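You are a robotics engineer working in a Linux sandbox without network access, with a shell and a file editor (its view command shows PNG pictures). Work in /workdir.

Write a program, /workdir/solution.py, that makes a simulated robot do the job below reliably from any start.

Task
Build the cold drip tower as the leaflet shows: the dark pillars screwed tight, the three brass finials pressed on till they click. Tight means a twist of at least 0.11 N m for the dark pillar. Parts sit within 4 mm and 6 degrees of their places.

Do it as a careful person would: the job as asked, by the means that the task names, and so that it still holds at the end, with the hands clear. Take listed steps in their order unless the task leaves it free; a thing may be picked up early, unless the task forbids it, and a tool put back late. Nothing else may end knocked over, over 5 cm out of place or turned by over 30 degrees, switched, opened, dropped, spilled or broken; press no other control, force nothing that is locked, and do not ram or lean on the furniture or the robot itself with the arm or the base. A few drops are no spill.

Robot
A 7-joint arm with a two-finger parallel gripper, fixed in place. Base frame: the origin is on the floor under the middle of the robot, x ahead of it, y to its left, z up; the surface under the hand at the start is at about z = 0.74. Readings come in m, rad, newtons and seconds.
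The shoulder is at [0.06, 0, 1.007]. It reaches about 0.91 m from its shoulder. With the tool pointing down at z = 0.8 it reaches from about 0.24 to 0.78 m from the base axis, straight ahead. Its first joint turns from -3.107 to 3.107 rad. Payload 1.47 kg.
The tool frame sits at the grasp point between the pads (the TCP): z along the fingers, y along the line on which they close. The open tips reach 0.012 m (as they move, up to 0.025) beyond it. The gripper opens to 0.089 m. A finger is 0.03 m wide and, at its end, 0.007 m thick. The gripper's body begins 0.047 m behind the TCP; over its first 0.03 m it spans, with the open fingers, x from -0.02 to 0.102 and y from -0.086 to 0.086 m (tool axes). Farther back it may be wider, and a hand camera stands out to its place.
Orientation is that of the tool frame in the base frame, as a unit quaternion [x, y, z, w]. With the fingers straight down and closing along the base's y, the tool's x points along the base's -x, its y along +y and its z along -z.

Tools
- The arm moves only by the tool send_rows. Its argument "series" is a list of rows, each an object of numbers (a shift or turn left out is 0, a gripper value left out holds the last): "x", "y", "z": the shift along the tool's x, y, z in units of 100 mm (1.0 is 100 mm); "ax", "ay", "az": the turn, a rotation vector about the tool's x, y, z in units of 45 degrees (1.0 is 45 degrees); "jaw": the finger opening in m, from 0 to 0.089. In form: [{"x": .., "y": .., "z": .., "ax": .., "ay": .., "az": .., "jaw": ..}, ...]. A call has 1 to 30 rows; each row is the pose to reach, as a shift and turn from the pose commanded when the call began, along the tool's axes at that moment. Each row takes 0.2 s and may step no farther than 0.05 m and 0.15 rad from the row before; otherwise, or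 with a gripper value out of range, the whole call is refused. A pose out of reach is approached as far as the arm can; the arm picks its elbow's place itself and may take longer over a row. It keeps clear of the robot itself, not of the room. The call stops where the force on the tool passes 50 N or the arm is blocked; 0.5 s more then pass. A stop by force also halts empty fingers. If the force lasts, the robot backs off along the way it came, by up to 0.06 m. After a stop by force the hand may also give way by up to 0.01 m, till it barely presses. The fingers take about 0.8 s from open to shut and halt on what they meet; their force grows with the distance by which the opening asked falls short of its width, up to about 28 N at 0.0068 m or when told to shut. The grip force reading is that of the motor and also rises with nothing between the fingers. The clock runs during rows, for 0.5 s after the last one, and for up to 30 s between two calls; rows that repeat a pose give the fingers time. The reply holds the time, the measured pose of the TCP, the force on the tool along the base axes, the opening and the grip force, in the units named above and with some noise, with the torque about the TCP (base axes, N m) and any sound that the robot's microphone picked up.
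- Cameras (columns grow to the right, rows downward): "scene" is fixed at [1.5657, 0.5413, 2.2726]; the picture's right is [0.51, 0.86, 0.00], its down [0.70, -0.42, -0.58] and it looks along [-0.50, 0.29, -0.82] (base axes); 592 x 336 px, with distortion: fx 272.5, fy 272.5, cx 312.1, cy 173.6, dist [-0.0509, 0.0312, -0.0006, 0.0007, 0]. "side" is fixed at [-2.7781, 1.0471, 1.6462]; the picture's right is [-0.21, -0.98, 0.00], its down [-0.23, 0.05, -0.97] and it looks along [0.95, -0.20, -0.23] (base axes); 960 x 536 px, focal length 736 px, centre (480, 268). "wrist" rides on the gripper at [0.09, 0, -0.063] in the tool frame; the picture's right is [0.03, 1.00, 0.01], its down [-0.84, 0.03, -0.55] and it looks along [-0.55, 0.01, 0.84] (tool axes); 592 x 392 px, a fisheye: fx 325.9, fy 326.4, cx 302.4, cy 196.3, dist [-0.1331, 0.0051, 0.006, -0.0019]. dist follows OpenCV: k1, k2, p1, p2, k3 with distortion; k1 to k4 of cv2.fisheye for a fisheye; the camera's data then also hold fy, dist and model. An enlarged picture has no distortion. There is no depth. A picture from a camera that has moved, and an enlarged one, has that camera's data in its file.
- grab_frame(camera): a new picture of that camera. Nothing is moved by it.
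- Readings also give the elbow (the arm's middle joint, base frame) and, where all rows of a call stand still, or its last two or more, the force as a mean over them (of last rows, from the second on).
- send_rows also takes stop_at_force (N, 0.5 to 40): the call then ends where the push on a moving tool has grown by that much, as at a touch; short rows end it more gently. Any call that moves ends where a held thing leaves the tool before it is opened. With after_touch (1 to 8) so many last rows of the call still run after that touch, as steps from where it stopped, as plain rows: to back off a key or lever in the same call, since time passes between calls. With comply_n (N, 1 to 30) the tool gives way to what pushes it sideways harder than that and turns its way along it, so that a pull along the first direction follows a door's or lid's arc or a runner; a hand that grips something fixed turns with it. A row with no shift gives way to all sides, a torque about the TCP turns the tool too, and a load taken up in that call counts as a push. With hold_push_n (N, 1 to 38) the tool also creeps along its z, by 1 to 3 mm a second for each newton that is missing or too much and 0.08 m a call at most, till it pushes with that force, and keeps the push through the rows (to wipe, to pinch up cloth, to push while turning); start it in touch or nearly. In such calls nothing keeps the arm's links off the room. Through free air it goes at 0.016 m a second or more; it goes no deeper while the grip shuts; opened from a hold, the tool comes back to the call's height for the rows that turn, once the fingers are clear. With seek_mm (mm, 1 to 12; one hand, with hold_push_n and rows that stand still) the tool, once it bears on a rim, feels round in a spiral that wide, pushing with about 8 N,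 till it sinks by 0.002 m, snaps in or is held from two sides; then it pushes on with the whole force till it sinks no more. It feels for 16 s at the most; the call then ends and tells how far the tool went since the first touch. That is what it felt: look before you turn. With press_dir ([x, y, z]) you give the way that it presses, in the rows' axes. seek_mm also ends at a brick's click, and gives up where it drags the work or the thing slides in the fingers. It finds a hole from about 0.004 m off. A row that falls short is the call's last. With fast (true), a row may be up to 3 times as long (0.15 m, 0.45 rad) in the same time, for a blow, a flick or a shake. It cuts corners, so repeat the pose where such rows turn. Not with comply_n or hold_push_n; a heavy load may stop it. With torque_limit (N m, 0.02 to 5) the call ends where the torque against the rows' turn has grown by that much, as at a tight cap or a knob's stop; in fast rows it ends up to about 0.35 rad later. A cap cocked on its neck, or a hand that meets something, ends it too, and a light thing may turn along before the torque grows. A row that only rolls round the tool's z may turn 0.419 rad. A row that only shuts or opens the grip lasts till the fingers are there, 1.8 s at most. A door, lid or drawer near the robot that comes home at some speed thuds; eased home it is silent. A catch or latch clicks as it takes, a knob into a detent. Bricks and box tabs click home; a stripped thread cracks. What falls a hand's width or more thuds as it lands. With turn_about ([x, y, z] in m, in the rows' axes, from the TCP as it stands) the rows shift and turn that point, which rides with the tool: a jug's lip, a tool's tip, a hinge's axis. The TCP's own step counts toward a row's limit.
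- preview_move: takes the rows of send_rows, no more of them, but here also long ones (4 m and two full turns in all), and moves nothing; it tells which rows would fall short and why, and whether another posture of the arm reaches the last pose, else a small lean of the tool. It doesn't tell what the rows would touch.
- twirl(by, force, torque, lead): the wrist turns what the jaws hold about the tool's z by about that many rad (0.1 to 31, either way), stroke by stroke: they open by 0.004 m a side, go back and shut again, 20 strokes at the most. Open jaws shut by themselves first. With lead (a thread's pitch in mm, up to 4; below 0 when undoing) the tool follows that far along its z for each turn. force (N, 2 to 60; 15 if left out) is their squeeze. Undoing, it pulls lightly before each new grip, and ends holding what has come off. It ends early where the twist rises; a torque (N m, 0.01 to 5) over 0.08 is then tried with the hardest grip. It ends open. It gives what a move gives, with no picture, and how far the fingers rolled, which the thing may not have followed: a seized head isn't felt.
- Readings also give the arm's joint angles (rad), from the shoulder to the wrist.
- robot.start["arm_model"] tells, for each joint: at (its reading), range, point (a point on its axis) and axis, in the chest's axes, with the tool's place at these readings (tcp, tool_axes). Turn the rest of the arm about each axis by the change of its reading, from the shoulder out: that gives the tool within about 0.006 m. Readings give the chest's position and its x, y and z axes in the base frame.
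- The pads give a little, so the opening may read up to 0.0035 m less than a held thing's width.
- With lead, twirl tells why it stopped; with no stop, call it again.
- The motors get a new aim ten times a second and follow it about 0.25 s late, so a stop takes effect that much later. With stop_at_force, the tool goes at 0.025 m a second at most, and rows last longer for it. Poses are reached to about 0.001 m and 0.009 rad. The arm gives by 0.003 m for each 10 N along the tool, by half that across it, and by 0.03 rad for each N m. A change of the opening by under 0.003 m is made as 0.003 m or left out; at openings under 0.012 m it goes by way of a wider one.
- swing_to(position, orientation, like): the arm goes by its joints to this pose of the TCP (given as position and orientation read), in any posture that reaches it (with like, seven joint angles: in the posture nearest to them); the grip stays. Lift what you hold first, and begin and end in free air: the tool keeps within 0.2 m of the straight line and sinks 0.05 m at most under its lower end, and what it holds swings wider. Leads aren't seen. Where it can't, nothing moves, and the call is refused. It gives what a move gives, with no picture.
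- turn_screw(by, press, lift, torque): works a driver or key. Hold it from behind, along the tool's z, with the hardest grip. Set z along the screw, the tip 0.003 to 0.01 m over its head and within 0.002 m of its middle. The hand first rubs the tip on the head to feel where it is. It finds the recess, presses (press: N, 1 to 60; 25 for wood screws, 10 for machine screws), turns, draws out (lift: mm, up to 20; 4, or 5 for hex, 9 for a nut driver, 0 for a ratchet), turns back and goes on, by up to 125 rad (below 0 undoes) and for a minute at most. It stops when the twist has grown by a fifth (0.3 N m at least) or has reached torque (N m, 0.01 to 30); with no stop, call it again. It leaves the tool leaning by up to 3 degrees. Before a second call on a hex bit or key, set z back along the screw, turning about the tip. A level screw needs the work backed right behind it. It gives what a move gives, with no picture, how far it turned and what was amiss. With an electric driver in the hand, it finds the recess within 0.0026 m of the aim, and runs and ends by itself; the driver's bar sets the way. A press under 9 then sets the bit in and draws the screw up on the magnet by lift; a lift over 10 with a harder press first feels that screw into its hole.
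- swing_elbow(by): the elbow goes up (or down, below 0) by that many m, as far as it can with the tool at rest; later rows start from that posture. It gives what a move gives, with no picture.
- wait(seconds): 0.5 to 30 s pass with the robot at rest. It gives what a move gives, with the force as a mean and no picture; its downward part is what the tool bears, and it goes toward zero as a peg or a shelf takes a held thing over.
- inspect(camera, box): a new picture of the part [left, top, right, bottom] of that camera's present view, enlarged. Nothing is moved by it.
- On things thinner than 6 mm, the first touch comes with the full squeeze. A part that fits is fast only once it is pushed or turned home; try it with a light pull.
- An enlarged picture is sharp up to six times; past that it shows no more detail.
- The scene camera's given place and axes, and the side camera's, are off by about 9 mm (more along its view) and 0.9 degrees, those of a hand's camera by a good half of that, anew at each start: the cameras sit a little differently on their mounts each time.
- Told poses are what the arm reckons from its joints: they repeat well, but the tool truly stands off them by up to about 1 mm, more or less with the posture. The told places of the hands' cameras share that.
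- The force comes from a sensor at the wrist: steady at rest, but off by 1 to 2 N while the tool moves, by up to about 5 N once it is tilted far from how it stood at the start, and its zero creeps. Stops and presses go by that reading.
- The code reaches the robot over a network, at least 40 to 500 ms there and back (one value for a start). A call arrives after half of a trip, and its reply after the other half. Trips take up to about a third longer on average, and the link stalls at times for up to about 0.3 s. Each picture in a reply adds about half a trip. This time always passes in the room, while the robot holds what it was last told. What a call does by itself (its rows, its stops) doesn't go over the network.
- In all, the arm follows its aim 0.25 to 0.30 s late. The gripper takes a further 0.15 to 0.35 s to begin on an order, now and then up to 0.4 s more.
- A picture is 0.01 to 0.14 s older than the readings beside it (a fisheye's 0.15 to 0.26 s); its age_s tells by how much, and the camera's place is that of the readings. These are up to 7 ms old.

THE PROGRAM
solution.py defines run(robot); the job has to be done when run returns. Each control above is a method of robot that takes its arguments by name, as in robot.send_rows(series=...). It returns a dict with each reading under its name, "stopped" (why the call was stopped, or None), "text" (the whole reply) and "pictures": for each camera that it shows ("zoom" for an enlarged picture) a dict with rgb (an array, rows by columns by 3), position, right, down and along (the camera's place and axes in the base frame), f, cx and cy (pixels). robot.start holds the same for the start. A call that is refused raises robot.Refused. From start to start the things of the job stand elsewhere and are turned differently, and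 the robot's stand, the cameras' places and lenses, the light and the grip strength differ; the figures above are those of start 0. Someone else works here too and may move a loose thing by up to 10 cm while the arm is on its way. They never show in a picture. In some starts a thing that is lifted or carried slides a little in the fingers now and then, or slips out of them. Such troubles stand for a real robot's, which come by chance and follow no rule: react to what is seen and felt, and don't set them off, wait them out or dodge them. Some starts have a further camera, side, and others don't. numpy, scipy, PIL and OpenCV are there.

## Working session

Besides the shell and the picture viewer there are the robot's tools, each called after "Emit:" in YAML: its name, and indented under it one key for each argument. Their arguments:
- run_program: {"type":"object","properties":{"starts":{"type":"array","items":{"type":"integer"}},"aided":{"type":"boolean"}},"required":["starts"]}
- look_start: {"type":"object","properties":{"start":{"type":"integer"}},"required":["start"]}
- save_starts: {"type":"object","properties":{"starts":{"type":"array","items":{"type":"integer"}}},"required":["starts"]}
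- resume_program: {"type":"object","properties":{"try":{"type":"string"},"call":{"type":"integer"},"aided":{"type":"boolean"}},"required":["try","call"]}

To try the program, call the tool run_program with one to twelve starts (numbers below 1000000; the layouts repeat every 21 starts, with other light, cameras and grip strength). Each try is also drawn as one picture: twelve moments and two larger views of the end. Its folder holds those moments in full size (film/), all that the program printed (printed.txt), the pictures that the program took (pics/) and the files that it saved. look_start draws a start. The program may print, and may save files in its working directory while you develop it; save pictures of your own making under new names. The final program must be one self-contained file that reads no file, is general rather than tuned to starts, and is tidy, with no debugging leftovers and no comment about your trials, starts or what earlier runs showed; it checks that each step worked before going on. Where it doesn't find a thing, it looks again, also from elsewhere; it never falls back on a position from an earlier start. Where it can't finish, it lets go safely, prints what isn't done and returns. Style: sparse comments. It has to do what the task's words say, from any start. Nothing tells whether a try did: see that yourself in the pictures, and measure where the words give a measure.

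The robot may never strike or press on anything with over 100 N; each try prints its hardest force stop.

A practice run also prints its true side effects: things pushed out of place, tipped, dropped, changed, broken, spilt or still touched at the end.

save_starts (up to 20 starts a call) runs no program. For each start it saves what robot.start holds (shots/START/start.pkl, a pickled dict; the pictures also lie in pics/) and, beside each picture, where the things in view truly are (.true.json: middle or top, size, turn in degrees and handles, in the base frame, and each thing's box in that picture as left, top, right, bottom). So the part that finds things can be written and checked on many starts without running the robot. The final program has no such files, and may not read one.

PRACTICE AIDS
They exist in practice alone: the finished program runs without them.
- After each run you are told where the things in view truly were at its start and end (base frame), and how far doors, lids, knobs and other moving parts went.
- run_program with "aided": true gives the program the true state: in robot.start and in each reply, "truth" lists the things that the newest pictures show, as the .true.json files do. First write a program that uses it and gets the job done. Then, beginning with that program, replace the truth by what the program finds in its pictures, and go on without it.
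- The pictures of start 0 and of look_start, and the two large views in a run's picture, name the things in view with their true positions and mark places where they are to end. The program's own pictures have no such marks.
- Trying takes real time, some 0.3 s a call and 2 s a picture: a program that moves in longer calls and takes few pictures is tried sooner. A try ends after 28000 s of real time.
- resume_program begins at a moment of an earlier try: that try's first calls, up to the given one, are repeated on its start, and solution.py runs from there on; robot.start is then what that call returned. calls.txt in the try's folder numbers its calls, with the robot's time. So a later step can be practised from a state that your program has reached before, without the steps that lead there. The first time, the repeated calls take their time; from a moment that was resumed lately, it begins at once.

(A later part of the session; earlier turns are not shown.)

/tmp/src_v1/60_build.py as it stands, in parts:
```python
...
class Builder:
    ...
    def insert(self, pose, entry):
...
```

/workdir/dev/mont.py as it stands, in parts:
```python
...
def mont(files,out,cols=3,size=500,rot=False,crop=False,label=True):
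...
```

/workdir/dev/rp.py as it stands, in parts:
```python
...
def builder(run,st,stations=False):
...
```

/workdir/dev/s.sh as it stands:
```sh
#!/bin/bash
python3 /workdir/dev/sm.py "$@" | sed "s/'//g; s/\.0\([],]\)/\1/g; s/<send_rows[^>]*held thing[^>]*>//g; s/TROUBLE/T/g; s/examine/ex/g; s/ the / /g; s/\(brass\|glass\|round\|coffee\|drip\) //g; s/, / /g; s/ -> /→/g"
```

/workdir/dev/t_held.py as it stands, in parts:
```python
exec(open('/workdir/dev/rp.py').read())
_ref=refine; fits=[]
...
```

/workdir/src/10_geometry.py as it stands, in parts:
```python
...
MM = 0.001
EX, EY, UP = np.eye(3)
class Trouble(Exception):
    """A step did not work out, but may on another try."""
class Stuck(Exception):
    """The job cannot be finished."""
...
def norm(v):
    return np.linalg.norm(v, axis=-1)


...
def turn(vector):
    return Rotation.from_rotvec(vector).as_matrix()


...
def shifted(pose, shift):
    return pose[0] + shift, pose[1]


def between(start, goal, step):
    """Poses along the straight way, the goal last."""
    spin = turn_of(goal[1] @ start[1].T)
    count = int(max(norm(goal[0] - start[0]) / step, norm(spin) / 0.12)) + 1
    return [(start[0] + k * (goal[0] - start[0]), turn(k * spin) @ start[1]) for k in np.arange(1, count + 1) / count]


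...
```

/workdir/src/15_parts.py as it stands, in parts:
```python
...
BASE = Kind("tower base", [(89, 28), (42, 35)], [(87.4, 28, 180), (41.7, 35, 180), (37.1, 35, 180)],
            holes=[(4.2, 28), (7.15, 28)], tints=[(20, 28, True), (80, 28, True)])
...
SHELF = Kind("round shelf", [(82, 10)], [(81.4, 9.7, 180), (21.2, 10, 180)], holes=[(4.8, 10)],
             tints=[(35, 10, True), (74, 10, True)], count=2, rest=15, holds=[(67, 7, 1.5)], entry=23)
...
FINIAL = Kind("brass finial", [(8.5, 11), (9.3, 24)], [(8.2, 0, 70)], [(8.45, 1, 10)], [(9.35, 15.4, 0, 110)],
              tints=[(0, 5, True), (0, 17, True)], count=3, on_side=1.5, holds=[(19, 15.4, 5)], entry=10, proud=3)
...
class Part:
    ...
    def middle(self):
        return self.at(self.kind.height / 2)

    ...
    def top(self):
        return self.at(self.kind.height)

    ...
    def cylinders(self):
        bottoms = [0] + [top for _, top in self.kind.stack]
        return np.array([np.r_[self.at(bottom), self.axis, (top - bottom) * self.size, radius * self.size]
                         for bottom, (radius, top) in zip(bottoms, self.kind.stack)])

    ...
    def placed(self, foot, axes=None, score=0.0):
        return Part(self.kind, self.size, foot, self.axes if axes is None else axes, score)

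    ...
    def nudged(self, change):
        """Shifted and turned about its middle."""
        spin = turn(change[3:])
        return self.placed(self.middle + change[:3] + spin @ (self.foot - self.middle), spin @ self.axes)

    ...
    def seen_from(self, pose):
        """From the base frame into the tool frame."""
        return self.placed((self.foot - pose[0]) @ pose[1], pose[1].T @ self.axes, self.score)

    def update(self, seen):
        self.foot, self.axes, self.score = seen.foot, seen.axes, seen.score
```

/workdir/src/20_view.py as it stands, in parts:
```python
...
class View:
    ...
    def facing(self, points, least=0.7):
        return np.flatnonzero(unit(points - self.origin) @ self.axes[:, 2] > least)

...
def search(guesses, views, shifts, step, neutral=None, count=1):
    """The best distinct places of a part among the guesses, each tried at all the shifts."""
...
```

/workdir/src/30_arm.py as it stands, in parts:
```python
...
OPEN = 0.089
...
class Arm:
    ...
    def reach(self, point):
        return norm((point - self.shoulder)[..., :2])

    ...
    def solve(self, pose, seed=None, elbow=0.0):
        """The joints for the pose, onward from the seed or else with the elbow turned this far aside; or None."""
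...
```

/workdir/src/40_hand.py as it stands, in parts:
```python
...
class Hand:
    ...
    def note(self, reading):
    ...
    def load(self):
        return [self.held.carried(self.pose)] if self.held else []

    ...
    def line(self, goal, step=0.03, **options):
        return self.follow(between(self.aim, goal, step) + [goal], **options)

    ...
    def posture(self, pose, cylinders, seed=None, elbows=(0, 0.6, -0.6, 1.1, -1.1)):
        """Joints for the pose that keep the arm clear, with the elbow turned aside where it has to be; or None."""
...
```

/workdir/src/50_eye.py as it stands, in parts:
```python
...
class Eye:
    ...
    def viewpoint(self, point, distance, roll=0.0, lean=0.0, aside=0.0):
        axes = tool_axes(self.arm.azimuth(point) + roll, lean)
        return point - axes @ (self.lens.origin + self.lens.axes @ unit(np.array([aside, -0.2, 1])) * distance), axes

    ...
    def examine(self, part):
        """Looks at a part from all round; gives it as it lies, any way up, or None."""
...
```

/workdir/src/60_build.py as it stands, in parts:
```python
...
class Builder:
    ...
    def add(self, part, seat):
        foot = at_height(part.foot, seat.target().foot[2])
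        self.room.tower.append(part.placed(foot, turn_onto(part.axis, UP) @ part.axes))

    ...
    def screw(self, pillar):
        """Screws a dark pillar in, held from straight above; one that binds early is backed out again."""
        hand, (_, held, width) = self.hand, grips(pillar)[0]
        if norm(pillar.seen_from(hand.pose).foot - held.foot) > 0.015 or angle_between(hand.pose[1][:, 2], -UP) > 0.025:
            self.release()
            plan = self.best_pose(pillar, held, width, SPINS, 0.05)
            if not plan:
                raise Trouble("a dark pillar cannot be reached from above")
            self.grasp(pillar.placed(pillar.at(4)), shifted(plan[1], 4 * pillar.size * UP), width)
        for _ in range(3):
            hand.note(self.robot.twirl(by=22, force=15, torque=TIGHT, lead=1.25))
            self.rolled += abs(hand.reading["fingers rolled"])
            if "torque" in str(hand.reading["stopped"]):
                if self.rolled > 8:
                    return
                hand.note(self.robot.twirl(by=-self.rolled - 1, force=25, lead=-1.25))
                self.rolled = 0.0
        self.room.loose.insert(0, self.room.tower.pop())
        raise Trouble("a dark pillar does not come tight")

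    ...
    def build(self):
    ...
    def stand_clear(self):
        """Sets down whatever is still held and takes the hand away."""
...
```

```bash
cd /workdir && dev/s.sh 042; grep -v "^#" runs/042_start102/log.txt | sed -n '/STEP 15/,$p' | cut -c1-200;  grep -v "^#" runs/042_start95/log.txt | sed -n '/STEP 16/,$p' | cut -c1-200; cat runs/041_start102/pics/586_zoom.json; cat dev/mont.py dev/off.py
python3 - <<'E'
import sys,cv2
sys.path.insert(0,'dev')
from mont import mont
ims=[]
for r,ns in (('041_start102',['536_zoom','551_zoom','553_zoom','578_wrist','586_zoom','641_zoom','723_zoom','771_zoom']),('041_start95',['671_zoom','682_zoom','684_zoom','686_zoom'])):
    for n in ns:
        im=cv2.imread(f'runs/{r}/pics/{n}.png'); cv2.putText(im,n,(4,30),0,1,(0,255,255),2); ims.append(im)
mont(ims,'/tmp/a.png',4,380)
E
```

```text
042_start102 s0.9287 cNone cNone stock s0.9289 |1dar 3.9 tw18.3 tw2.3! |2dar 3.5 tw18.5 tw2.3! |3dar <grasp 171 dark lean 0.30 pitch 0.30 w 20> 4.0 tw18.7 tw2.7! |4car 0.2 |5she -0.3 |6tub -0.1 |7bas -0.2 |8pal 0.4 |9pal c.65 0.0 |10pal <grasp 377 pale lean 0.30 pitch 0.30 w 20> 0.5 |11she 0.2 |12fin 0.5 snap@20 |13fin 0.7 snap@28 |14fin 1.0 snap@20 |15cup <grasp 545 cup lean 0.60 pitch 0.60 w 46> 0.5 |16glo 0.4 |17cov 0.2 <END 621> 

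042_start95 s1.0625 cNone cNone stock s1.0639 |1dar 3.7 tw18.3 tw0.0! |2dar 2.6 tw17.6! |3dar 3.8 tw17.6! |4car 0.2 |5she -0.3 |6tub 0.0 |7bas cNone <ex 285 basket (0.68 [342,-54,776] 0)→None [(0.4 [286,-91,781] 22)]> <T 285 there is no basket where one seemed to be> <ex 323 basket (0.77 [430,157,767] 77)→None [(0.44 [417,152,750] 99)]> <ex 338 basket (0.76 [289,-100,770] 2)→(0.87 [289,-102,775] 0)> 0.2 |8pal 0.4 |9pal 0.1 |10pal 0.3 |11she 0.8 |12fin <grasp 482 finial lean 0.30 pitch 1.80 w 20> -0.3 <T 496 finial had to be laid anew> <ex 520 finial (0 [457,410,749] 85)→(0 [458,406,747] 85)> m533she:T0.73/2.5 -1.9 snap@28 |13fin m576she:T0.67/4.6 -0.0 snap@28 |14fin -0.8 snap@20 |15cup 0.5 |16glo 0.8 |17cov 0.5 <END 714> 

STEP 15 brass drip cup after call 537 cpu 101
  confirm 545 cup (0.87, '[565.3,-651.9,782.5]', 'moved', '[-1.0,-0.2,0.0]', 'axis', '[0.0,-0.0,1.0]')
  grasp 545 cup lean 0.60 pitch 0.60 w 46
  held 555 cup 0.94 foot moved [-0.3,-0.7,0.1] turned [-0.0,-0.003,0.0]
  measure 557 shelf True 1.0 [495.8,-207.8,993.8] moved [0.6,-0.7,0.0] axis [0.0,-0.0] spin -10.3
  lowered 559 True [0.0,0.4,0.5] F [-0.6,0.1,0.0]
  measure 566 cup True 0.87 [495.6,-207.5,971.5] moved [-0.4,-0.3,0.0] axis [0.0,-0.0] spin 29.9
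STEP 16 glass globe after call 566 cpu 106
  confirm 571 globe (0.95, '[305.4,-582.9,785.3]', 'moved', '[-1.1,-0.4,0.0]', 'axis', '[0.0,-0.0,1.0]')
  held 581 globe 0.95 foot moved [0.9,-0.1,-0.1] turned [-0.001,0.007,-0.0]
  measure 583 shelf True 0.82 [495.9,-208.2,993.8] moved [0.1,-0.5,0.0] axis [0.0,-0.0] spin -10.3
  lowered 585 True [-0.3,-0.0,0.4] F [-0.1,0.6,0.2]
  measure 592 globe True 0.98 [494.9,-207.1,1005.9] moved [-0.4,0.8,0.0] axis [0.0,0.0] spin 46.8
STEP 17 globe cover after call 592 cpu 109
  confirm 597 cover (0.94, '[366.9,179.3,752.8]', 'moved', '[0.7,0.3,-0.0]', 'axis', '[-0.0,-0.0,1.0]')
  held 607 cover 0.82 foot moved [0.1,-0.4,-0.3] turned [-0.0,-0.001,-0.0]
  measure 609 shelf True 0.95 [496.3,-208.1,993.8] moved [0.4,0.1,0.0] axis [0.0,-0.0] spin -10.3
  measure 611 globe True 0.97 [494.8,-207.0,1005.9] moved [-0.5,0.0,0.0] axis [0.0,0.0] spin 46.8
  lowered 613 True [-0.3,0.1,0.2] F [-0.7,0.1,0.0]
  measure 620 cover True 0.94 [494.8,-207.1,1094.2] moved [-0.3,0.2,0.0] axis [-0.0,0.0] spin -56.1
END 621
STEP 16 glass globe after call 657 cpu 165
  confirm 661 globe (0.85, '[369.2,-221.8,793.5]', 'moved', '[-0.3,0.5,-0.0]', 'axis', '[-0.0,0.0,1.0]')
  held 671 globe 0.96 foot moved [-0.3,0.0,-0.1] turned [-0.001,0.005,-0.0]
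  measure 673 shelf True 0.77 [566.5,-139.9,1032.3] moved [0.6,-0.4,0.0] axis [0.0,0.0] spin -37.1
  lowered 675 True [-0.5,0.3,0.8] F [0.4,1.0,-2.0]
  measure 682 globe True 0.85 [565.8,-139.5,1046.2] moved [-0.5,-0.5,0.0] axis [0.0,-0.0] spin 26.1
STEP 17 globe cover after call 682 cpu 168
  confirm 687 cover (0.97, '[467.5,305.6,756.3]', 'moved', '[-0.7,0.2,-0.0]', 'axis', '[-0.0,-0.0,1.0]')
  held 700 cover 0.94 foot moved [-1.6,-0.2,-0.2] turned [-0.0,0.004,0.0]
  measure 702 shelf True 1.0 [566.4,-139.7,1032.3] moved [-0.0,0.2,0.0] axis [0.0,0.0] spin -37.1
  measure 704 globe True 0.88 [565.8,-139.5,1046.2] moved [0.0,-0.2,0.0] axis [0.0,-0.0] spin 26.1
  lowered 706 True [-0.4,0.3,0.5] F [0.6,0.8,0.1]
  measure 713 cover True 0.9 [566.8,-140.0,1147.2] moved [0.6,-0.7,0.0] axis [-0.0,0.0] spin -57.4
END 714
{"position": [0.5241, -0.6439, 1.0439], "right": [-0.1051, -0.9943, 0.0195], "down": [-0.9933, 0.1059, 0.0452], "along": [-0.047, -0.0146, -0.9988], "f": 997.6, "cx": 293.3, "cy": 532.8, "age_s": 0.198}import sys,cv2,numpy as np
def mont(files,out,cols=3,size=500,rot=False,crop=False,label=True):
    ims=[]
    for f in files:
        im=cv2.imread(f) if isinstance(f,str) else f
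        if rot: im=im[::-1,::-1].copy()
        h,w=im.shape[:2]
        if crop and w>h: im=im[:,(w-h)//2:(w+h)//2]; h,w=im.shape[:2]
        k=size/w; im=cv2.resize(im,(size,int(h*k)),interpolation=cv2.INTER_AREA if k<1 else cv2.INTER_CUBIC)
        if label and isinstance(f,str): cv2.putText(im,'/'.join(f.split('/')[-2:])[-44:-4],(3,14),0,0.45,(0,255,255),1)
        ims.append(im)
    H=max(i.shape[0] for i in ims); rows=(len(ims)+cols-1)//cols
    M=np.zeros((rows*H,cols*size,3),np.uint8)
    for i,im in enumerate(ims): M[i//cols*H:i//cols*H+im.shape[0],i%cols*size:(i%cols+1)*size]=im
    cv2.imwrite(out,M)
if __name__=='__main__':
    out,cols,size,flags=sys.argv[1:5]
    mont(sys.argv[5:],out,int(cols),int(size),'r' in flags,'c' in flags,'n' not in flags)
import pickle,glob,sys,time,json,os
sys.path.insert(0,'/workdir/dev')
for f in sorted(glob.glob('/workdir/src/*.py')): exec(compile(open(f).read(),f,'exec'))
from mont import mont
np.set_printoptions(suppress=True,linewidth=200)
def load(path):
    D=pickle.load(open(path,'rb'))
    for p in D['pics'].values(): p['rgb']=cv2.imdecode(p['rgb'],1)
    return D
def mkview(p,mount=np.zeros(6)):
    v=View(p,mount); b=finger_balls(p['jaw']); b=np.vstack([b,b*[1,-1,1,1]]); b[:,:3]=p['pose'][0]+b[:,:3]@p['pose'][1].T; b[:,3]+=0.003; v.hide(b); v.joints=np.array(p['q']); return v
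def draw(v,parts,k=1):
    im=np.asarray(v.picture['rgb'])[...,::-1].copy(); im[v.clear<0.5]//=2; im[v.clear<0.5,0]+=60
    im=cv2.resize(im,None,fx=k,fy=k,interpolation=cv2.INTER_CUBIC)
    for p in parts:
        px=(outline(p,v,3)[0][0]+0.5)*k-0.5
        for u in px:
            if abs(u).max()<5000: cv2.circle(im,tuple(int(x) for x in np.round(u*8)),6,(255,0,255),-1,cv2.LINE_AA,3)
    return im
KINDS={k.name:k for k in [BASE,DARK,PALE,CARAFE,SHELF,TUBE,BASKET,CUP,GLOBE,COVER,FINIAL]}
```

View /tmp/a.png

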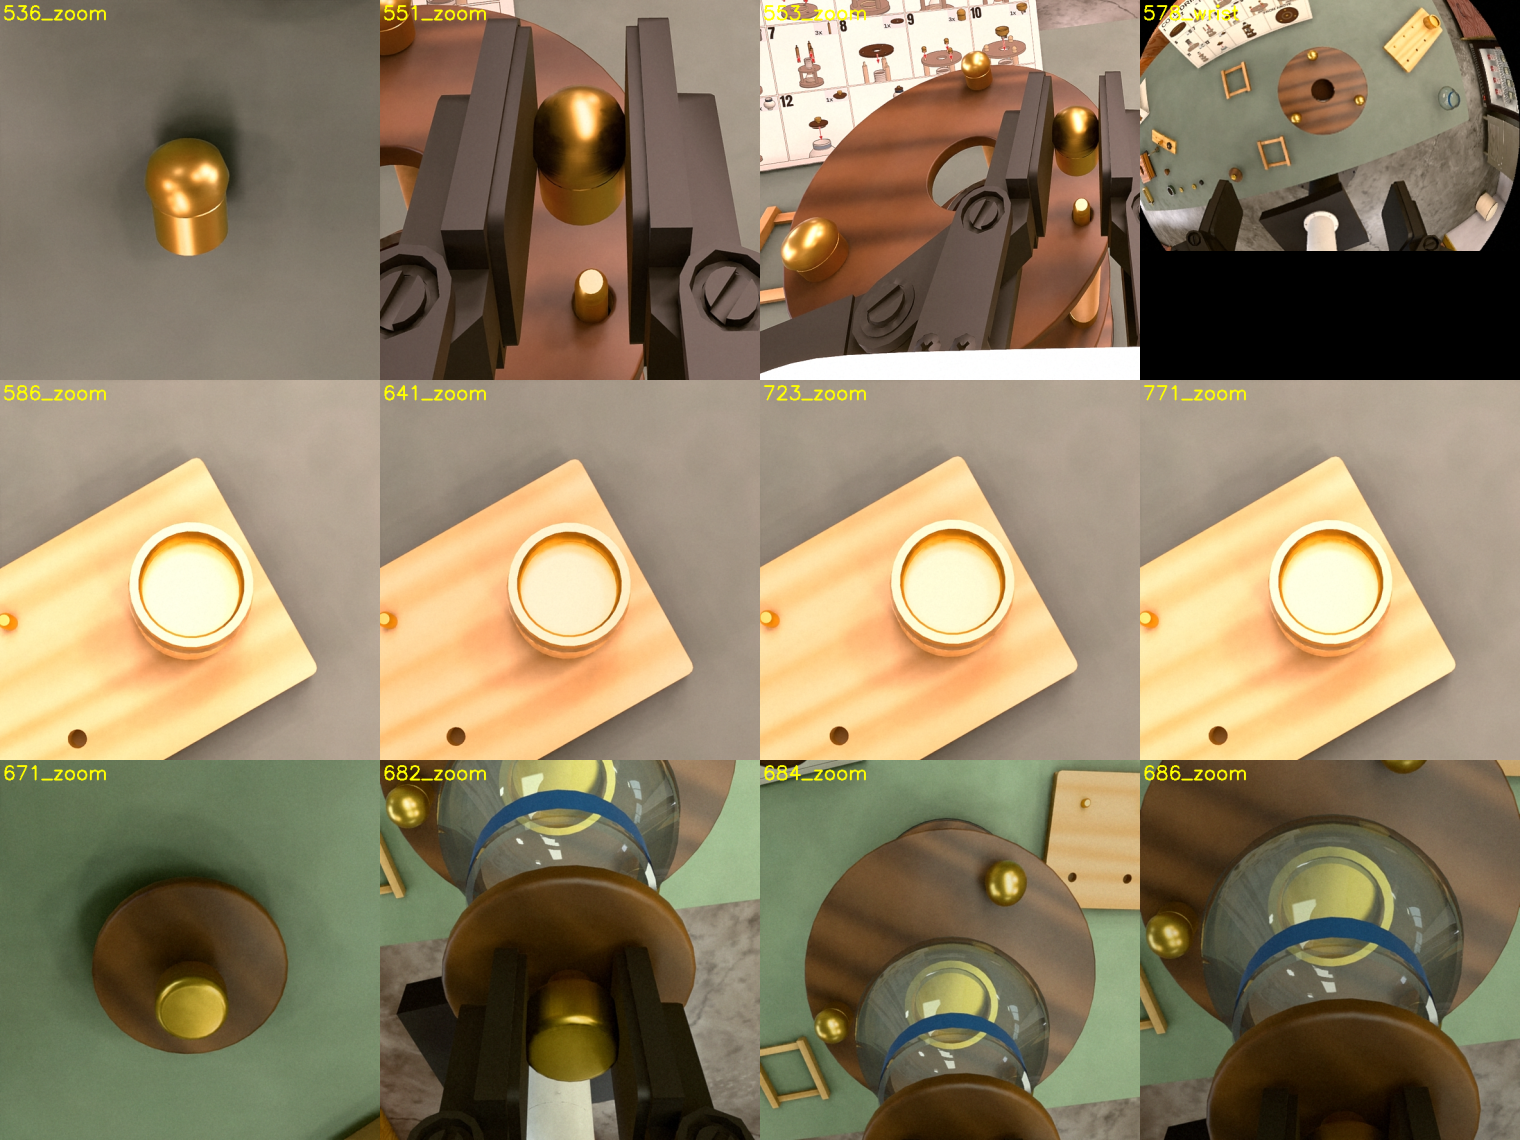

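```bash
cd /workdir && python3 - <<'E'
import json,glob,numpy as np,pickle,os
rows=[]
for d in sorted(glob.glob('runs/0[34]*_start*'))+sorted(glob.glob('shots/*')):
    T=None
    if d.startswith('shots'):
        T=[]
        for f in glob.glob(d+'/pics/*.true.json'): 
            j=json.load(open(f)); T+= j if isinstance(j,list) else j.get('things',[])
        n=int(d.split('/')[1])
    elif os.path.exists(d+'/start.pkl'):
        T=pickle.load(open(d+'/start.pkl','rb')).get('truth'); n=int(d.split('start')[1].split('_')[0])
    if not T: continue
    r={}
    for t in T:
        if 'middle' in t:
            k=t['name']; r[k]=max(r.get(k,0),np.hypot(t['middle'][0]-0.06,t['middle'][1]))
    rows.append((n%21,n,r))
seen=set()
for L in range(21):
    print(L,end=': ')
    for l,n,r in rows:
        if l==L and n not in seen:
            seen.add(n); print(f"{n}(b{r.get('tower base',0):.2f} c{r.get('brass drip cup',0):.2f} f{r.get('brass finial',0):.2f})",end=' ')
    print()
E
sed -n '520,545p' runs/041_start102/calls.txt | tr '\n' ';'; ls runs/*/state1.pkl | wc -l; df -h /workdir | tail -1
```

```text
0: 42(b0.00 c0.00 f0.00) 63(b0.00 c0.00 f0.00) 0(b0.00 c0.00 f0.00) 21(b0.00 c0.00 f0.00) 
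1: 1(b0.00 c0.00 f0.00) 43(b0.00 c0.00 f0.00) 64(b0.00 c0.00 f0.00) 22(b0.00 c0.00 f0.00) 
2: 44(b0.00 c0.00 f0.00) 65(b0.00 c0.00 f0.00) 2(b0.00 c0.00 f0.00) 23(b0.00 c0.00 f0.00) 
3: 45(b0.00 c0.00 f0.00) 66(b0.00 c0.00 f0.00) 24(b0.00 c0.00 f0.00) 3(b0.00 c0.00 f0.00) 
4: 46(b0.00 c0.00 f0.00) 67(b0.00 c0.00 f0.00) 25(b0.00 c0.00 f0.00) 4(b0.00 c0.00 f0.00) 
5: 47(b0.00 c0.00 f0.00) 68(b0.00 c0.00 f0.00) 26(b0.00 c0.00 f0.00) 5(b0.00 c0.00 f0.00) 
6: 48(b0.00 c0.00 f0.00) 69(b0.00 c0.00 f0.00) 27(b0.00 c0.00 f0.00) 6(b0.00 c0.00 f0.00) 
7: 49(b0.00 c0.00 f0.00) 70(b0.00 c0.00 f0.00) 28(b0.00 c0.00 f0.00) 7(b0.00 c0.00 f0.00) 
8: 50(b0.00 c0.00 f0.00) 71(b0.00 c0.00 f0.00) 29(b0.00 c0.00 f0.00) 8(b0.00 c0.00 f0.00) 
9: 30(b0.00 c0.00 f0.00) 51(b0.00 c0.00 f0.00) 72(b0.00 c0.00 f0.00) 9(b0.00 c0.00 f0.00) 
10: 52(b0.00 c0.00 f0.00) 73(b0.00 c0.00 f0.00) 10(b0.00 c0.00 f0.00) 31(b0.00 c0.00 f0.00) 
11: 53(b0.00 c0.00 f0.00) 95(b0.00 c0.00 f0.00) 11(b0.00 c0.00 f0.00) 32(b0.00 c0.00 f0.00) 
12: 54(b0.00 c0.00 f0.00) 12(b0.00 c0.00 f0.00) 33(b0.00 c0.00 f0.00) 
13: 55(b0.00 c0.00 f0.00) 13(b0.00 c0.00 f0.00) 34(b0.00 c0.00 f0.00) 
14: 14(b0.00 c0.00 f0.00) 56(b0.00 c0.00 f0.00) 35(b0.00 c0.00 f0.00) 
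15: 57(b0.00 c0.00 f0.00) 15(b0.00 c0.00 f0.00) 36(b0.00 c0.00 f0.00) 
16: 16(b0.00 c0.00 f0.00) 58(b0.00 c0.00 f0.00) 37(b0.00 c0.00 f0.00) 
17: 59(b0.00 c0.00 f0.00) 17(b0.00 c0.00 f0.00) 38(b0.00 c0.00 f0.00) 
18: 60(b0.00 c0.00 f0.00) 102(b0.00 c0.00 f0.00) 18(b0.00 c0.00 f0.00) 39(b0.00 c0.00 f0.00) 
19: 61(b0.00 c0.00 f0.00) 19(b0.00 c0.00 f0.00) 
20: 20(b0.00 c0.00 f0.00) 62(b0.00 c0.00 f0.00) 
520 1086.1 s send_rows;521 1088.1 s send_rows;522 1090.6 s send_rows;523 1092.6 s send_rows;524 1094.4 s swing_to;525 1096.3 s swing_to;526 1098.3 s swing_to;527 1099.1 s send_rows;528 1100.1 s send_rows;529 1101.5 s send_rows;530 1104.0 s swing_to;531 1106.3 s swing_to;532 1108.0 s send_rows;533 1108.0 s grab_frame;534 1109.0 s send_rows;535 1109.1 s inspect;536 1110.1 s send_rows;537 1110.2 s inspect;538 1114.4 s swing_to;539 1116.7 s swing_to;540 1118.3 s send_rows;541 1118.4 s inspect;542 1119.5 s send_rows;543 1120.9 s send_rows;544 1122.5 s swing_to;545 1124.0 s swing_to;77
/dev/vda        252G   13G   69G  16% /
```

```bash
cd /workdir && f=$(ls shots/0/pics/*.true.json | head -1); head -c 700 $f; echo; python3 -c "
import pickle; s=pickle.load(open('runs/042_start95/start.pkl','rb')); print(str(s['truth'])[:500]); print(s.keys())"; sed -n '505,520p' runs/041_start102/calls.txt | tr '\n' ';'; grep "^#5[34][0-9] " runs/042_start102/log.txt | cut -c1-200
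```

```text
{"time_s": 0.0, "things": [{"name": "tower base", "centre": [0.337, 0.348, 0.757], "size": [0.17, 0.17, 0.033], "yaw": -113.0, "tilt": 0, "foot_top_z": [0.74, 0.773], "box": [177, 174, 204, 198]}, {"name": "glass carafe", "centre": [-0.123, 0.547, 0.784], "size": [0.068, 0.068, 0.087], "yaw": 74.0, "tilt": 0, "foot_top_z": [0.74, 0.827], "box": [192, 123, 203, 136]}, {"name": "round shelf", "centre": [0.09, 0.398, 0.759], "size": [0.155, 0.155, 0.009], "yaw": -10.0, "tilt": 0, "foot_top_z": [0.754, 0.764], "box": [176, 149, 198, 167]}, {"name": "round shelf", "centre": [0.239, 0.595, 0.759], "size": [0.155, 0.155, 0.009], "yaw": 16.0, "tilt": 0, "foot_top_z": [0.754, 0.764], "box": [209, 152
[{'name': 'tower base', 'centre': [0.566, -0.138, 0.754], 'size': [0.192, 0.192, 0.037], 'yaw': 113.0, 'tilt': 0, 'foot_top_z': [0.736, 0.773]}, {'name': 'glass carafe', 'centre': [0.361, -0.426, 0.785], 'size': [0.077, 0.077, 0.098], 'yaw': 58.0, 'tilt': 0, 'foot_top_z': [0.736, 0.834]}, {'name': 'round shelf', 'centre': [0.411, 0.156, 0.755], 'size': [0.175, 0.175, 0.011], 'yaw': 75.0, 'tilt': 0, 'foot_top_z': [0.75, 0.76]}, {'name': 'round shelf', 'centre': [0.597, 0.115, 0.754], 'size': [0.1
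dict_keys(['stopped', 'text', 'time_s', 'position', 'orientation', 'force', 'torque', 'grip_width', 'grip_force', 'joint angles', 'elbow', 'chest position', 'chest axes', 'truth', 'pictures', 'arm_model'])
505 1064.6 s send_rows;506 1064.7 s inspect;507 1066.2 s send_rows;508 1066.2 s inspect;509 1068.8 s send_rows;510 1071.2 s send_rows;511 1072.9 s send_rows;512 1074.3 s send_rows;513 1075.2 s send_rows;514 1076.8 s send_rows;515 1077.8 s swing_to;516 1078.8 s send_rows;517 1080.4 s send_rows;518 1082.4 s send_rows;519 1084.3 s send_rows;520 1086.1 s send_rows;#530 1112s secure>press>hover>travel>swing swing_to  p[444.0,-248.3,1145.8] F[0.4,0.8,-0.9] T[-0.07,-0.17,-0.1] w0.0 q[-0.7,-0.7,0.0,2.6,2.5,0.5,-2.5] 
#531 1113s secure>press>hover>travel 2  p[443.2,-249.3,1065.4] F[0.2,0.1,-0.7] T[-0.06,-0.13,0.0] w0.0 q[-0.8,-0.5,0.1,2.8,2.6,0.8,-2.7] 
#532 1114s secure>press>grip 2  p[443.4,-249.6,1065.8] F[0.3,0.2,-0.6] T[-0.06,-0.13,-0.02] w0.0 q[-0.8,-0.5,0.1,2.8,2.6,0.8,-2.7] 
#533 1115s secure>press>settle 5 {'stop_at_force': 5} p[443.6,-249.2,1048.2] F[0.2,0.2,-0.6] T[-0.05,-0.13,-0.01] w0.0 q[-0.8,-0.5,0.1,2.8,2.6,0.8,-2.7] 
#534 1117s secure>press>feel 10 {'stop_at_force': 4} p[444.3,-249.1,1041.3] F[0.1,0.2,0.4] T[-0.07,-0.17,-0.02] w0.0 q[-0.8,-0.5,0.1,2.8,2.6,0.8,-2.8] stopped in row 8: the force on the tool changed b
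#535 1119s secure>press 6 {'hold_push_n': 12} p[445.4,-250.1,1040.7] F[-0.5,0.5,9.9] T[-0.11,-0.27,-0.01] w0.0 q[-0.8,-0.5,0.1,2.8,2.7,0.9,-2.8] 
#536 1121s secure>press 6 {'hold_push_n': 20} p[446.4,-251.0,1039.6] F[-0.8,0.8,17.6] T[-0.14,-0.35,0.01] w0.0 q[-0.8,-0.4,0.1,2.8,2.7,0.9,-2.8] heard: snap
#537 1123s secure>press 7  p[444.6,-249.7,1063.7] F[0.2,0.4,-0.9] T[-0.07,-0.17,-0.05] w0.0 q[-0.8,-0.5,0.1,2.8,2.6,0.8,-2.7] 
#538 1126s fetch>locate>look_down_on>hover>travel 1  p[444.5,-249.9,1082.7] F[0.0,0.2,-1.0] T[-0.07,-0.18,-0.02] w0.0 q[-0.8,-0.6,0.1,2.8,2.6,0.7,-2.7] 
#539 1128s fetch>locate>look_down_on>hover>travel>grip 2  p[444.5,-249.9,1082.2] F[0.2,0.2,-0.9] T[-0.07,-0.17,-0.03] w88.8 q[-0.8,-0.6,0.1,2.8,2.6,0.7,-2.7] 
#540 1130s fetch>locate>look_down_on>hover>travel>swing swing_to  p[546.5,-339.3,1087.5] F[-0.1,0.5,-1.0] T[-0.05,-0.18,-0.05] w88.8 q[-0.8,-0.1,0.0,2.2,1.7,0.7,-1.8] 
#541 1131s fetch>locate>look_down_on>hover>travel>swing swing_to  p[584.5,-490.4,1013.1] F[-0.2,0.1,-0.6] T[-0.05,-0.11,0.0] w88.8 q[-0.9,0.5,0.0,1.6,0.9,0.6,-0.9] 
#542 1133s fetch>locate>look_down_on>hover>travel>swing swing_to  p[563.6,-648.6,915.3] F[0.1,-0.2,-0.1] T[-0.01,-0.02,0.02] w88.8 q[-0.9,1.0,-0.0,1.0,0.1,0.6,-0.1] 
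#543 1135s fetch>locate>look_down_on>hover>travel 1  p[563.6,-649.0,876.6] F[-0.3,0.4,-0.7] T[-0.11,-0.1,0.01] w88.8 q[-0.9,1.0,-0.0,1.0,0.1,0.5,-0.1] 
#544 1136s fetch>locate>confirm>zoom>rest 1  p[562.9,-648.5,875.0] F[-0.3,0.4,-0.5] T[-0.09,-0.04,-0.01] w88.8 q[-0.9,1.0,-0.0,1.0,0.1,0.5,-0.1] 
#546 1140s fetch>pick>grasp>hover>travel>grip 2  p[563.0,-648.5,875.0] F[0.1,0.4,-0.4] T[-0.09,-0.03,-0.02] w62.8 q[-0.9,1.0,-0.0,1.0,0.1,0.5,-0.1] 
#547 1141s fetch>pick>grasp>hover>travel>swing swing_to  p[562.9,-648.5,875.0] F[0.1,0.4,-0.4] T[-0.1,-0.04,-0.01] w62.8 q[-0.9,1.0,-0.0,1.0,0.1,0.5,-0.1] 
#548 1143s fetch>pick>grasp>settle 9 {'stop_at_force': 5} p[562.4,-648.1,836.3] F[-0.2,0.2,-0.1] T[-0.05,-0.06,0.02] w62.8 q[-0.9,1.1,-0.0,1.0,0.1,0.5,-0.1] 
#549 1145s fetch>pick>grasp>feel 5 {'stop_at_force': 4} p[562.6,-648.2,819.7] F[-0.1,0.2,-0.3] T[-0.06,-0.06,0.01] w62.8 q[-0.9,1.1,-0.0,1.0,0.1,0.4,-0.1] 
```

```bash
cd /workdir && grep -h "TROUBLE" runs/03[3-9]*/log.txt runs/04*/log.txt | sed 's/ *TROUBLE [0-9]* //' | sort | uniq -c | sort -rn | head -40; python3 - <<'E'
import re,glob,numpy as np
out=[]
for f in glob.glob('runs/03[6-9]*/log.txt')+glob.glob('runs/04*/log.txt'):
    L=[l for l in open(f) if l.startswith('#')]
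    for a,b in zip(L,L[1:]):
        if 'travel' in a and '>rest ' in b:
            p,q=(np.array(eval(re.search(r' p(\[.*?\])',x)[1])) for x in (a,b)); out.append((np.linalg.norm(p-q),f,a[:150]))
out.sort(reverse=True); print(len(out),np.percentile([o[0] for o in out],[50,90,99,100]))
for o in out[:6]: print(o)
E
```

```text
     24 the brass finial cannot be gripped where it is
     15 the hand met something in its way
     14 the coffee basket cannot be gripped where it is
     12 the round shelf had to be laid anew
      9 the tower is not where it was
      9 the round shelf slipped from the fingers
      7 the brass finial had to be laid anew
      5 the brass finial slipped from the fingers
      3 there is no glass tube where one seemed to be
      3 the hand was held up: the arm falls short
      3 the fingers did not close on the glass tube
      3 the coffee basket slipped from the fingers
      2 there is no coffee basket where one seemed to be
      2 the globe cover slipped from the fingers
      2 the fingers did not close on the coffee basket
      2 the fingers did not close on the brass finial
      1 what looked like the round shelf does not come up
      1 there is no dark pillar where one seemed to be
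      1 there is no brass finial where one seemed to be
      1 the place of the pale pillar is out of reach
      1 the pale pillar slipped from the fingers
      1 the glass tube slipped from the fingers
      1 the glass globe slipped from the fingers
      1 the glass carafe slipped from the fingers
      1 the glass carafe had to be laid anew
      1 the fingers did not close on the globe cover
      1 the fingers did not close on the glass carafe
      1 the dark pillar does not go into its place
      1 the brass drip cup slipped from the fingers
      1 a finger met something on the way to the round shelf
      1 a finger met something on the way to the glass carafe
      1 a dark pillar does not come tight
2780 [0.37416574 1.356466   2.25981155 4.72969344]
(np.float64(4.72969343615418), 'runs/040_start68/log.txt', '#596 1296s fetch>locate>look_down_on>hover>travel 1  p[-28.2,697.1,844.2] F[0.1,0.1,2.5] T[0.0,0.01,0.01] w88.9 q[1.7,1.0,0.0,0.9,-0.0,1.3,-0.0] \n')
(np.float64(4.41021541423992), 'runs/038_start50/log.txt', '#577 1286s fetch>locate>look_down_on>hover>travel 1  p[339.4,650.6,830.4] F[-0.2,-0.4,1.3] T[0.06,-0.02,-0.01] w88.7 q[1.2,1.1,0.0,0.8,-0.0,1.3,-1.2] ')
(np.float64(3.903844259188571), 'runs/038_start49/log.txt', '#576 1155s fetch>locate>look_down_on>hover>travel 1  p[562.0,-543.0,880.3] F[0.3,0.7,1.3] T[-0.09,0.04,-0.02] w88.9 q[-0.8,1.0,-0.0,0.8,-0.0,1.2,0.0] ')
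(np.float64(3.7282703764615337), 'runs/040_start67/log.txt', '#309 734s fetch>locate>look_down_on>hover>travel 1  p[343.7,-546.7,882.7] F[0.0,0.1,1.2] T[-0.03,0.0,-0.01] w88.9 q[-1.1,0.6,-0.0,1.5,0.0,1.1,-0.0] \n')
(np.float64(3.7013511046643273), 'runs/040_start71/log.txt', '#664 1331s fetch>locate>look_down_on>hover>travel 1  p[204.4,724.4,853.2] F[0.1,0.3,1.9] T[-0.06,0.01,0.02] w88.7 q[1.4,1.0,0.0,0.9,-0.0,1.1,-0.0] \n')
(np.float64(3.5156791662494773), 'runs/042_start95/log.txt', '#632 1332s fetch>locate>look_down_on>hover>travel 1  p[537.3,-500.7,889.2] F[0.3,0.2,0.3] T[-0.02,0.04,0.01] w88.8 q[-0.8,0.9,-0.0,0.9,0.0,1.3,0.1] \n')
```

```bash
cd /workdir && cat > dev/reach.py <<'E'
import json,glob,numpy as np,pickle,os
rows={}
for d in sorted(glob.glob('runs/0[3-9]*_start*'))+sorted(glob.glob('shots/*')):
    T=None
    if d.startswith('shots'):
        T=[]
        for f in glob.glob(d+'/pics/*.true.json'): T+=json.load(open(f))['things']
        n=int(d.split('/')[1])
    elif os.path.exists(d+'/start.pkl'):
        T=pickle.load(open(d+'/start.pkl','rb')).get('truth'); n=int(d.split('start')[1].split('_')[0])
    if not T: continue
    r={}
    for t in T:
        if 'centre' in t:
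            k=t['name']; r[k]=max(r.get(k,0),np.hypot(t['centre'][0]-0.06,t['centre'][1]))
    rows[n]=r
for L in range(21):
    print(L,end=': ')
    for n,r in sorted(rows.items()):
        if n%21==L: print(f"{n}(b{r.get('tower base',0):.3f} c{r.get('brass drip cup',0):.3f} f{r.get('brass finial',0):.2f})",end=' ')
    print()
E
python3 dev/reach.py
```

```text
0: 0(b0.445 c0.646 f0.00) 21(b0.445 c0.646 f0.69) 42(b0.445 c0.646 f0.69) 63(b0.445 c0.646 f0.69) 
1: 1(b0.504 c0.741 f0.00) 22(b0.504 c0.741 f0.64) 43(b0.504 c0.741 f0.64) 64(b0.504 c0.741 f0.64) 
2: 2(b0.392 c0.690 f0.66) 23(b0.392 c0.690 f0.66) 44(b0.392 c0.690 f0.66) 65(b0.392 c0.690 f0.66) 
3: 3(b0.575 c0.772 f0.41) 24(b0.575 c0.772 f0.41) 45(b0.575 c0.772 f0.41) 66(b0.575 c0.772 f0.41) 
4: 4(b0.518 c0.760 f0.49) 25(b0.518 c0.759 f0.49) 46(b0.518 c0.760 f0.49) 67(b0.518 c0.760 f0.49) 
5: 5(b0.551 c0.640 f0.53) 26(b0.551 c0.640 f0.53) 47(b0.551 c0.640 f0.53) 68(b0.551 c0.640 f0.53) 
6: 6(b0.535 c0.651 f0.72) 27(b0.535 c0.651 f0.72) 48(b0.535 c0.651 f0.72) 69(b0.535 c0.651 f0.72) 
7: 7(b0.523 c0.742 f0.36) 28(b0.523 c0.742 f0.36) 49(b0.523 c0.742 f0.36) 70(b0.523 c0.742 f0.36) 
8: 8(b0.487 c0.642 f0.62) 29(b0.487 c0.642 f0.62) 50(b0.487 c0.642 f0.62) 71(b0.487 c0.642 f0.62) 
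9: 9(b0.520 c0.717 f0.34) 30(b0.520 c0.717 f0.34) 51(b0.520 c0.717 f0.34) 72(b0.520 c0.717 f0.34) 
10: 10(b0.427 c0.645 f0.61) 31(b0.427 c0.645 f0.61) 52(b0.427 c0.645 f0.61) 73(b0.427 c0.645 f0.61) 
11: 11(b0.524 c0.690 f0.75) 32(b0.524 c0.690 f0.75) 53(b0.524 c0.690 f0.75) 95(b0.524 c0.690 f0.75) 
12: 12(b0.447 c0.768 f0.37) 33(b0.447 c0.768 f0.37) 54(b0.447 c0.768 f0.37) 
13: 13(b0.519 c0.730 f0.67) 34(b0.519 c0.730 f0.67) 55(b0.519 c0.730 f0.67) 
14: 14(b0.462 c0.643 f0.57) 35(b0.462 c0.643 f0.57) 56(b0.462 c0.643 f0.57) 
15: 15(b0.364 c0.622 f0.71) 36(b0.364 c0.622 f0.71) 57(b0.364 c0.622 f0.71) 
16: 16(b0.393 c0.748 f0.54) 37(b0.393 c0.748 f0.54) 58(b0.393 c0.748 f0.54) 
17: 17(b0.473 c0.617 f0.65) 38(b0.473 c0.617 f0.65) 59(b0.473 c0.617 f0.65) 
18: 18(b0.483 c0.825 f0.39) 39(b0.483 c0.825 f0.39) 60(b0.483 c0.825 f0.39) 102(b0.483 c0.825 f0.39) 
19: 19(b0.444 c0.667 f0.57) 61(b0.444 c0.667 f0.57) 
20: 20(b0.495 c0.663 f0.66) 62(b0.495 c0.663 f0.66) 
```

```bash
cd /workdir && grep -h "reach\|short" runs/0[234]*/log.txt | grep "^#" | cut -c1-330 | head -5; cat > dev/fuzz.py <<'E'
# fuzz.py first last inject_p [shift_m] : kinematics-only builds on perturbed layouts
exec(open('/workdir/dev/rp.py').read())
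import traceback,collections
ST={}
for d in sorted(glob.glob('/workdir/runs/03[3-9]_start*')+glob.glob('/workdir/runs/04[02]_start*')):
    if os.path.exists(d+'/state1.pkl') and os.path.exists(d+'/state17.pkl'): ST[int(d.split('start')[1])%21]=os.path.basename(d)
class Refused(Exception): pass
class Fake:
    Refused=Refused
    def __init__(s,arm,q): s.arm=arm; s.q=q; s.cmd=arm.pose(q); s.w=OPEN; s.width=0; s.n=0
    def reply(s,stopped=None,text='',**k):
        s.n+=1; p,a=s.arm.pose(s.q); p=p+s.bias
        return {'position':p.tolist(),'orientation':Rotation.from_matrix(a).as_quat().tolist(),'grip_width':s.w,'joint angles':s.q.tolist(),'text':text,'stopped':stopped,**k}
    def send_rows(s,series,**k):
        o,a=s.cmd
        for r in series:
            if 'jaw' in r:
                if r['jaw']>s.width: s.width=0
                s.w=max(r['jaw'],s.width)
            pose=o+a@np.array([r['x'],r['y'],r['z']])*0.1,a@turn(np.array([r['ax'],r['ay'],r['az']])*np.pi/4)
            for sub in between(s.cmd,pose,0.01):
                q=s.arm.solve(sub,s.q)
                if q is None or (q<s.arm.low).any() or (q>s.arm.high).any(): s.cmd=s.arm.pose(s.q); LOG.append('SHORT@'+traceback.extract_stack()[-4].name); return s.reply('falls short')
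                s.q=q
            s.cmd=pose
        return s.reply(text='heard: snap' if 'hold_push_n' in k else '')
    def swing_to(s,position,like,orientation): s.q=np.array(like); s.cmd=s.arm.pose(s.q); return s.reply()
    def twirl(s,**k): s.w+=0.008; s.width=0; return s.reply('torque',**{'fingers rolled':16})
LOG=[]; rng=None; P=float(sys.argv[3]); SH=float(sys.argv[4]) if len(sys.argv)>4 else 0.025; done=set()
def hit(tag):
    key=(len(B.room.tower),tag)
    if key not in done and rng.random()<P: done.add(key); LOG.append('*'+tag); return True
    done.add(key); return False
_i=Trouble.__init__
def _t(s,*a):
    _i(s,*a)
    if a[0]!='inj': LOG.append('<'+a[0]+'@'+'>'.join(f.name for f in traceback.extract_stack()[-5:-2] if f.name not in('hover','install','build','<genexpr>'))+'>')
Trouble.__init__=_t
def visible(eye,p):
    m=p.seen_from(eye.hand.pose).middle[None]; return len(eye.lens.facing(m))>0
def noisy(p): return p.placed(p.foot+rng.normal(size=3)*[.0004,.0004,0],score=0.9)
class V:
    def __init__(s,eye): s.origin=eye.hand.pose[0]+eye.hand.pose[1]@eye.lens.origin; s.warmth=np.zeros(2)
    def without(s,*a): return s
    def silhouettes(s,*a): return s
Eye.zoom=lambda s,*a:V(s); Eye.frame=lambda s:V(s); Eye.map_racks=lambda *a:None
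def hunt(part,*a): return [noisy(part)]
def refine(part,*a,**k): return part.placed(part.foot,score=0.9)
def search(g,*a,**k): return g[:1]
def spin_to_holes(p,v): return p
def edge_scores(c,*a): return -np.abs(np.arange(len(c.foot))-120.)
Eye.confirm=lambda s,p: noisy(p) if visible(s,p) and not hit('conf') else None
Eye.measure=lambda s,p,tilt=0: noisy(p) if visible(s,p) and V(s).origin[2]>p.top[2]+0.02 and not hit('meas'+str(bool(s.hand.held))[0]) else None
Eye.measure_held=lambda s:None
def _seek(s,lost):
    LOG.append('SEEK')
    if r:=s.examine(lost): s.room.loose.insert(0,r)
    else: raise Stuck('lost for good')
Eye.seek=_seek; Eye.survey=lambda s:None
def _feel(s,shift,force=4,step=0.004):
    who=traceback.extract_stack()[-2].name
    if who=='lower': shift=shift+(5+0.4*force)*MM*UP
    if who=='press': shift=shift/2
    ok=s.line(shifted(s.aim,shift),0.01)
    if who=='grasp':
        if hit('grasp'): raise Trouble('inj')
        s.robot.width=s.robot.next
    return who in('lower','press') or not ok
Hand.feel=_feel
_g=Builder.grasp
def _grasp(s,p,pose,w): s.robot.next=w-MM; return _g(s,p,pose,w)
Builder.grasp=_grasp
_in=Builder.install
def _inst(s,seat): LOG.append(f'|{len(s.room.tower)}'); return _in(s,seat)
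Builder.install=_inst
def make(n):
    global rng,B
    rng=np.random.default_rng(n); b=B=builder(ST[n%21],1); room=b.room; done.clear(); LOG.clear()
    sh=rng.uniform(-1,1,3)*[SH,SH,0]; sh[2]=rng.uniform(0.73,0.75)-room.table; k=np.clip(room.tower[0].size*1e3*rng.uniform(0.96,1.04),0.92,1.08)*MM
    room.table+=sh[2]; room.fixtures=[np.r_[c[:3]+sh,c[3:]] for c in room.fixtures]
    for p in room.loose+room.tower:
        p.foot=p.foot+sh; p.size=k
        if p.kind in(BASE,FINIAL,SHELF): p.update(p.nudged(np.r_[0,0,0,rng.uniform(-3,3)*(UP if p.kind is FINIAL else p.axis)]))
    room.homes=[copy.copy(p) for p in room.loose]
    pose=b.eye.viewpoint(room.tower[0].top,0.3); f=Fake(b.hand.arm,b.hand.posture(pose,room.cylinders())); f.bias=np.zeros(3)
    b.robot=b.hand.robot=b.eye.robot=f; b.hand.note(f.reply()); return b
if __name__=='__main__':
  for n in (range(int(sys.argv[1]),int(sys.argv[2])) if sys.argv[2]!='-' else map(int,sys.argv[1].split(','))):
    if n%21 not in ST: continue
    b=make(n); t=time.time(); res='ok'
    try: b.build()
    except Stuck as e: res=f'STUCK {e}'
    except Exception: res='CRASH '+traceback.format_exc()[-500:]
    LOG.append('|end'); b.stand_clear()
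    steps=' '.join(LOG).split('|')
    def short(s):
        return s[:260]
    print(n,f'L{n%21} r{b.hand.arm.reach(b.room.tower[0].foot):.2f} s{b.room.tower[0].size*1e3:.2f} {time.time()-t:.0f}s',res,'|'.join(short(s) for s in steps if '<' in s or 'SHORT' in s or 'SEEK' in s),flush=True)
E
export OMP_NUM_THREADS=1 OPENBLAS_NUM_THREADS=1; (timeout 550 python3 dev/fuzz.py 0 11 0.15 > /tmp/f1.txt 2>&1 &  timeout 550 python3 dev/fuzz.py 11 21 0.15 > /tmp/f2.txt 2>&1; wait); cat /tmp/f1.txt /tmp/f2.txt | sed 's/[0-9]* [^|]*\*measT <the tower is not where it was@put>[^|<S]*\(|\|$\)//g'
```

```text
#604 1178s ck>locate>look_down_on>hover>travel>go_along 19  p[561.1,416.5,906.9] F[0.0,0.4,-0.5] T[-0.07,-0.01,-0.01] w88.4 q[3.1,-1.0,-1.9,1.4,-1.0,1.2,-0.2] out of reach, approached as far as the arm can: row 5 (row 5: joint 1 at its end (1 is at the shoulder); short by 0.013 m and 0.035 rad) the forearm leant on something, up
#1684 3473s fetch>find>sweep>go>travel>swing 7  p[-132.4,407.9,1223.2] F[1.0,0.8,-0.1] T[-0.11,0.16,0.06] w88.8 q[2.6,-0.3,-0.5,1.7,-0.2,1.4,0.2] out of reach, approached as far as the arm can: row 2 (row 2: the arm would meet the robot's body; short by 0.022 m and 0.052 rad)
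#1687 3476s recover>release 4  p[-132.3,407.9,1223.2] F[0.9,0.8,-0.2] T[-0.11,0.15,0.06] w88.8 q[2.6,-0.3,-0.5,1.7,-0.2,1.4,0.2] out of reach, approached as far as the arm can: row 1 (row 1: the arm would meet the robot's body; short by 0.007 m and 0.0 rad)
#1717 3512s fetch>find>sweep>go>travel>swing 7  p[-131.9,407.4,1223.1] F[1.1,0.8,-0.2] T[-0.11,0.17,0.07] w88.8 q[2.7,-0.3,-0.5,1.7,-0.2,1.4,0.2] out of reach, approached as far as the arm can: row 2 (row 2: the arm would meet the robot's body; short by 0.022 m and 0.052 rad)
#1720 3515s recover>release 4  p[-131.9,407.4,1223.1] F[1.1,0.8,-0.1] T[-0.11,0.18,0.06] w88.8 q[2.7,-0.3,-0.5,1.7,-0.2,1.4,0.2] out of reach, approached as far as the arm can: row 1 (row 1: the arm would meet the robot's body; short by 0.007 m and 0.0 rad)
0 L0 r0.44 s0.97 27s ok 2 *measT <the tower is not where it was@_inst> |3 *measT <the tower is not where it was@_inst> |9 *measT <the tower is not where it was@_inst> 
1 L1 r0.51 s0.93 29s ok 1 *measT <the tower is not where it was@_inst> |6 *conf *measT <the tower is not where it was@_inst> |12 *measT <the tower is not where it was@_inst> |17 *conf *measT <the tower is not where it was@_inst> *measF 
2 L2 r0.38 s1.03 29s ok 6 *measT <the tower is not where it was@_inst> 
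3 L3 r0.55 s1.04 35s ok 13 <the tower is not where it was@_inst> 
4 L4 r0.54 s1.05 33s ok 9 *grasp <there is no room for the hand@pick>_grasp>grasp> 
5 L5 r0.57 s0.92 44s ok 2 *measT <the tower is not where it was@_inst> |7 *measT <the tower is not where it was@_inst> 
6 L6 r0.53 s0.96 33s ok 1 *measT <the tower is not where it was@_inst> |9 *measT <the tower is not where it was@_inst> |16 *measT <the tower is not where it was@_inst> 
7 L7 r0.52 s0.94 29s ok 2 *conf *measT <the tower is not where it was@_inst> |9 <there is no room for the hand@pick>_grasp>grasp> |15 *measT <the tower is not where it was@_inst> 
8 L8 r0.49 s1.06 35s ok 2 *conf *measT <the tower is not where it was@_inst> *measF |8 *measT <the tower is not where it was@_inst> |13 *measT <the tower is not where it was@_inst> |16 *measT <the tower is not where it was@_inst> 
9 L9 r0.54 s0.94 29s ok 6 *measT <the tower is not where it was@_inst> *measF |12 *measT <the tower is not where it was@_inst> 
10 L10 r0.45 s1.06 32s ok 1 *measT <the tower is not where it was@_inst> |6 *measT <the tower is not where it was@_inst> *measF |14 *conf *measT <the tower is not where it was@_inst> 
11 L11 r0.51 s1.03 35s ok 2 *measT <the tower is not where it was@_inst> |6 *conf *measT <the tower is not where it was@_inst> *measF |13 *measT <the tower is not where it was@_inst> 
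12 L12 r0.43 s1.05 32s ok 6 *conf *measT <the tower is not where it was@_inst> |17 *measT <the tower is not where it was@_inst> 
13 L13 r0.53 s1.04 43s ok 8 <there is no room for the hand@pick>_grasp>grasp> <there is no room for the hand@pick>_grasp>grasp> *grasp *measT *measF |14 <the tower is not where it was@_inst> 
14 L14 r0.48 s1.06 34s ok 1 *conf <the brass finial had to be laid anew@fetch>clear_the_way> *measF *measT |3 *measT <the tower is not where it was@_inst> |7 *measT <the tower is not where it was@_inst> *measF |8 *measT <the tower is not where it was@_inst> 
17 L17 r0.49 s0.99 30s ok 14 *measT <the tower is not where it was@_inst> 
18 L18 r0.47 s0.96 36s ok 3 <there is no room for the hand@pick>_grasp>grasp> |8 *measT <the tower is not where it was@_inst> *measF 
19 L19 r0.44 s1.03 29s ok 4 *conf *measT <the tower is not where it was@_inst> |9 *measT <the tower is not where it was@_inst> 
20 L20 r0.48 s0.95 30s ok 1 <the brass finial had to be laid anew@fetch>clear_the_way> *measT |8 *measT <the tower is not where it was@_inst> 
```

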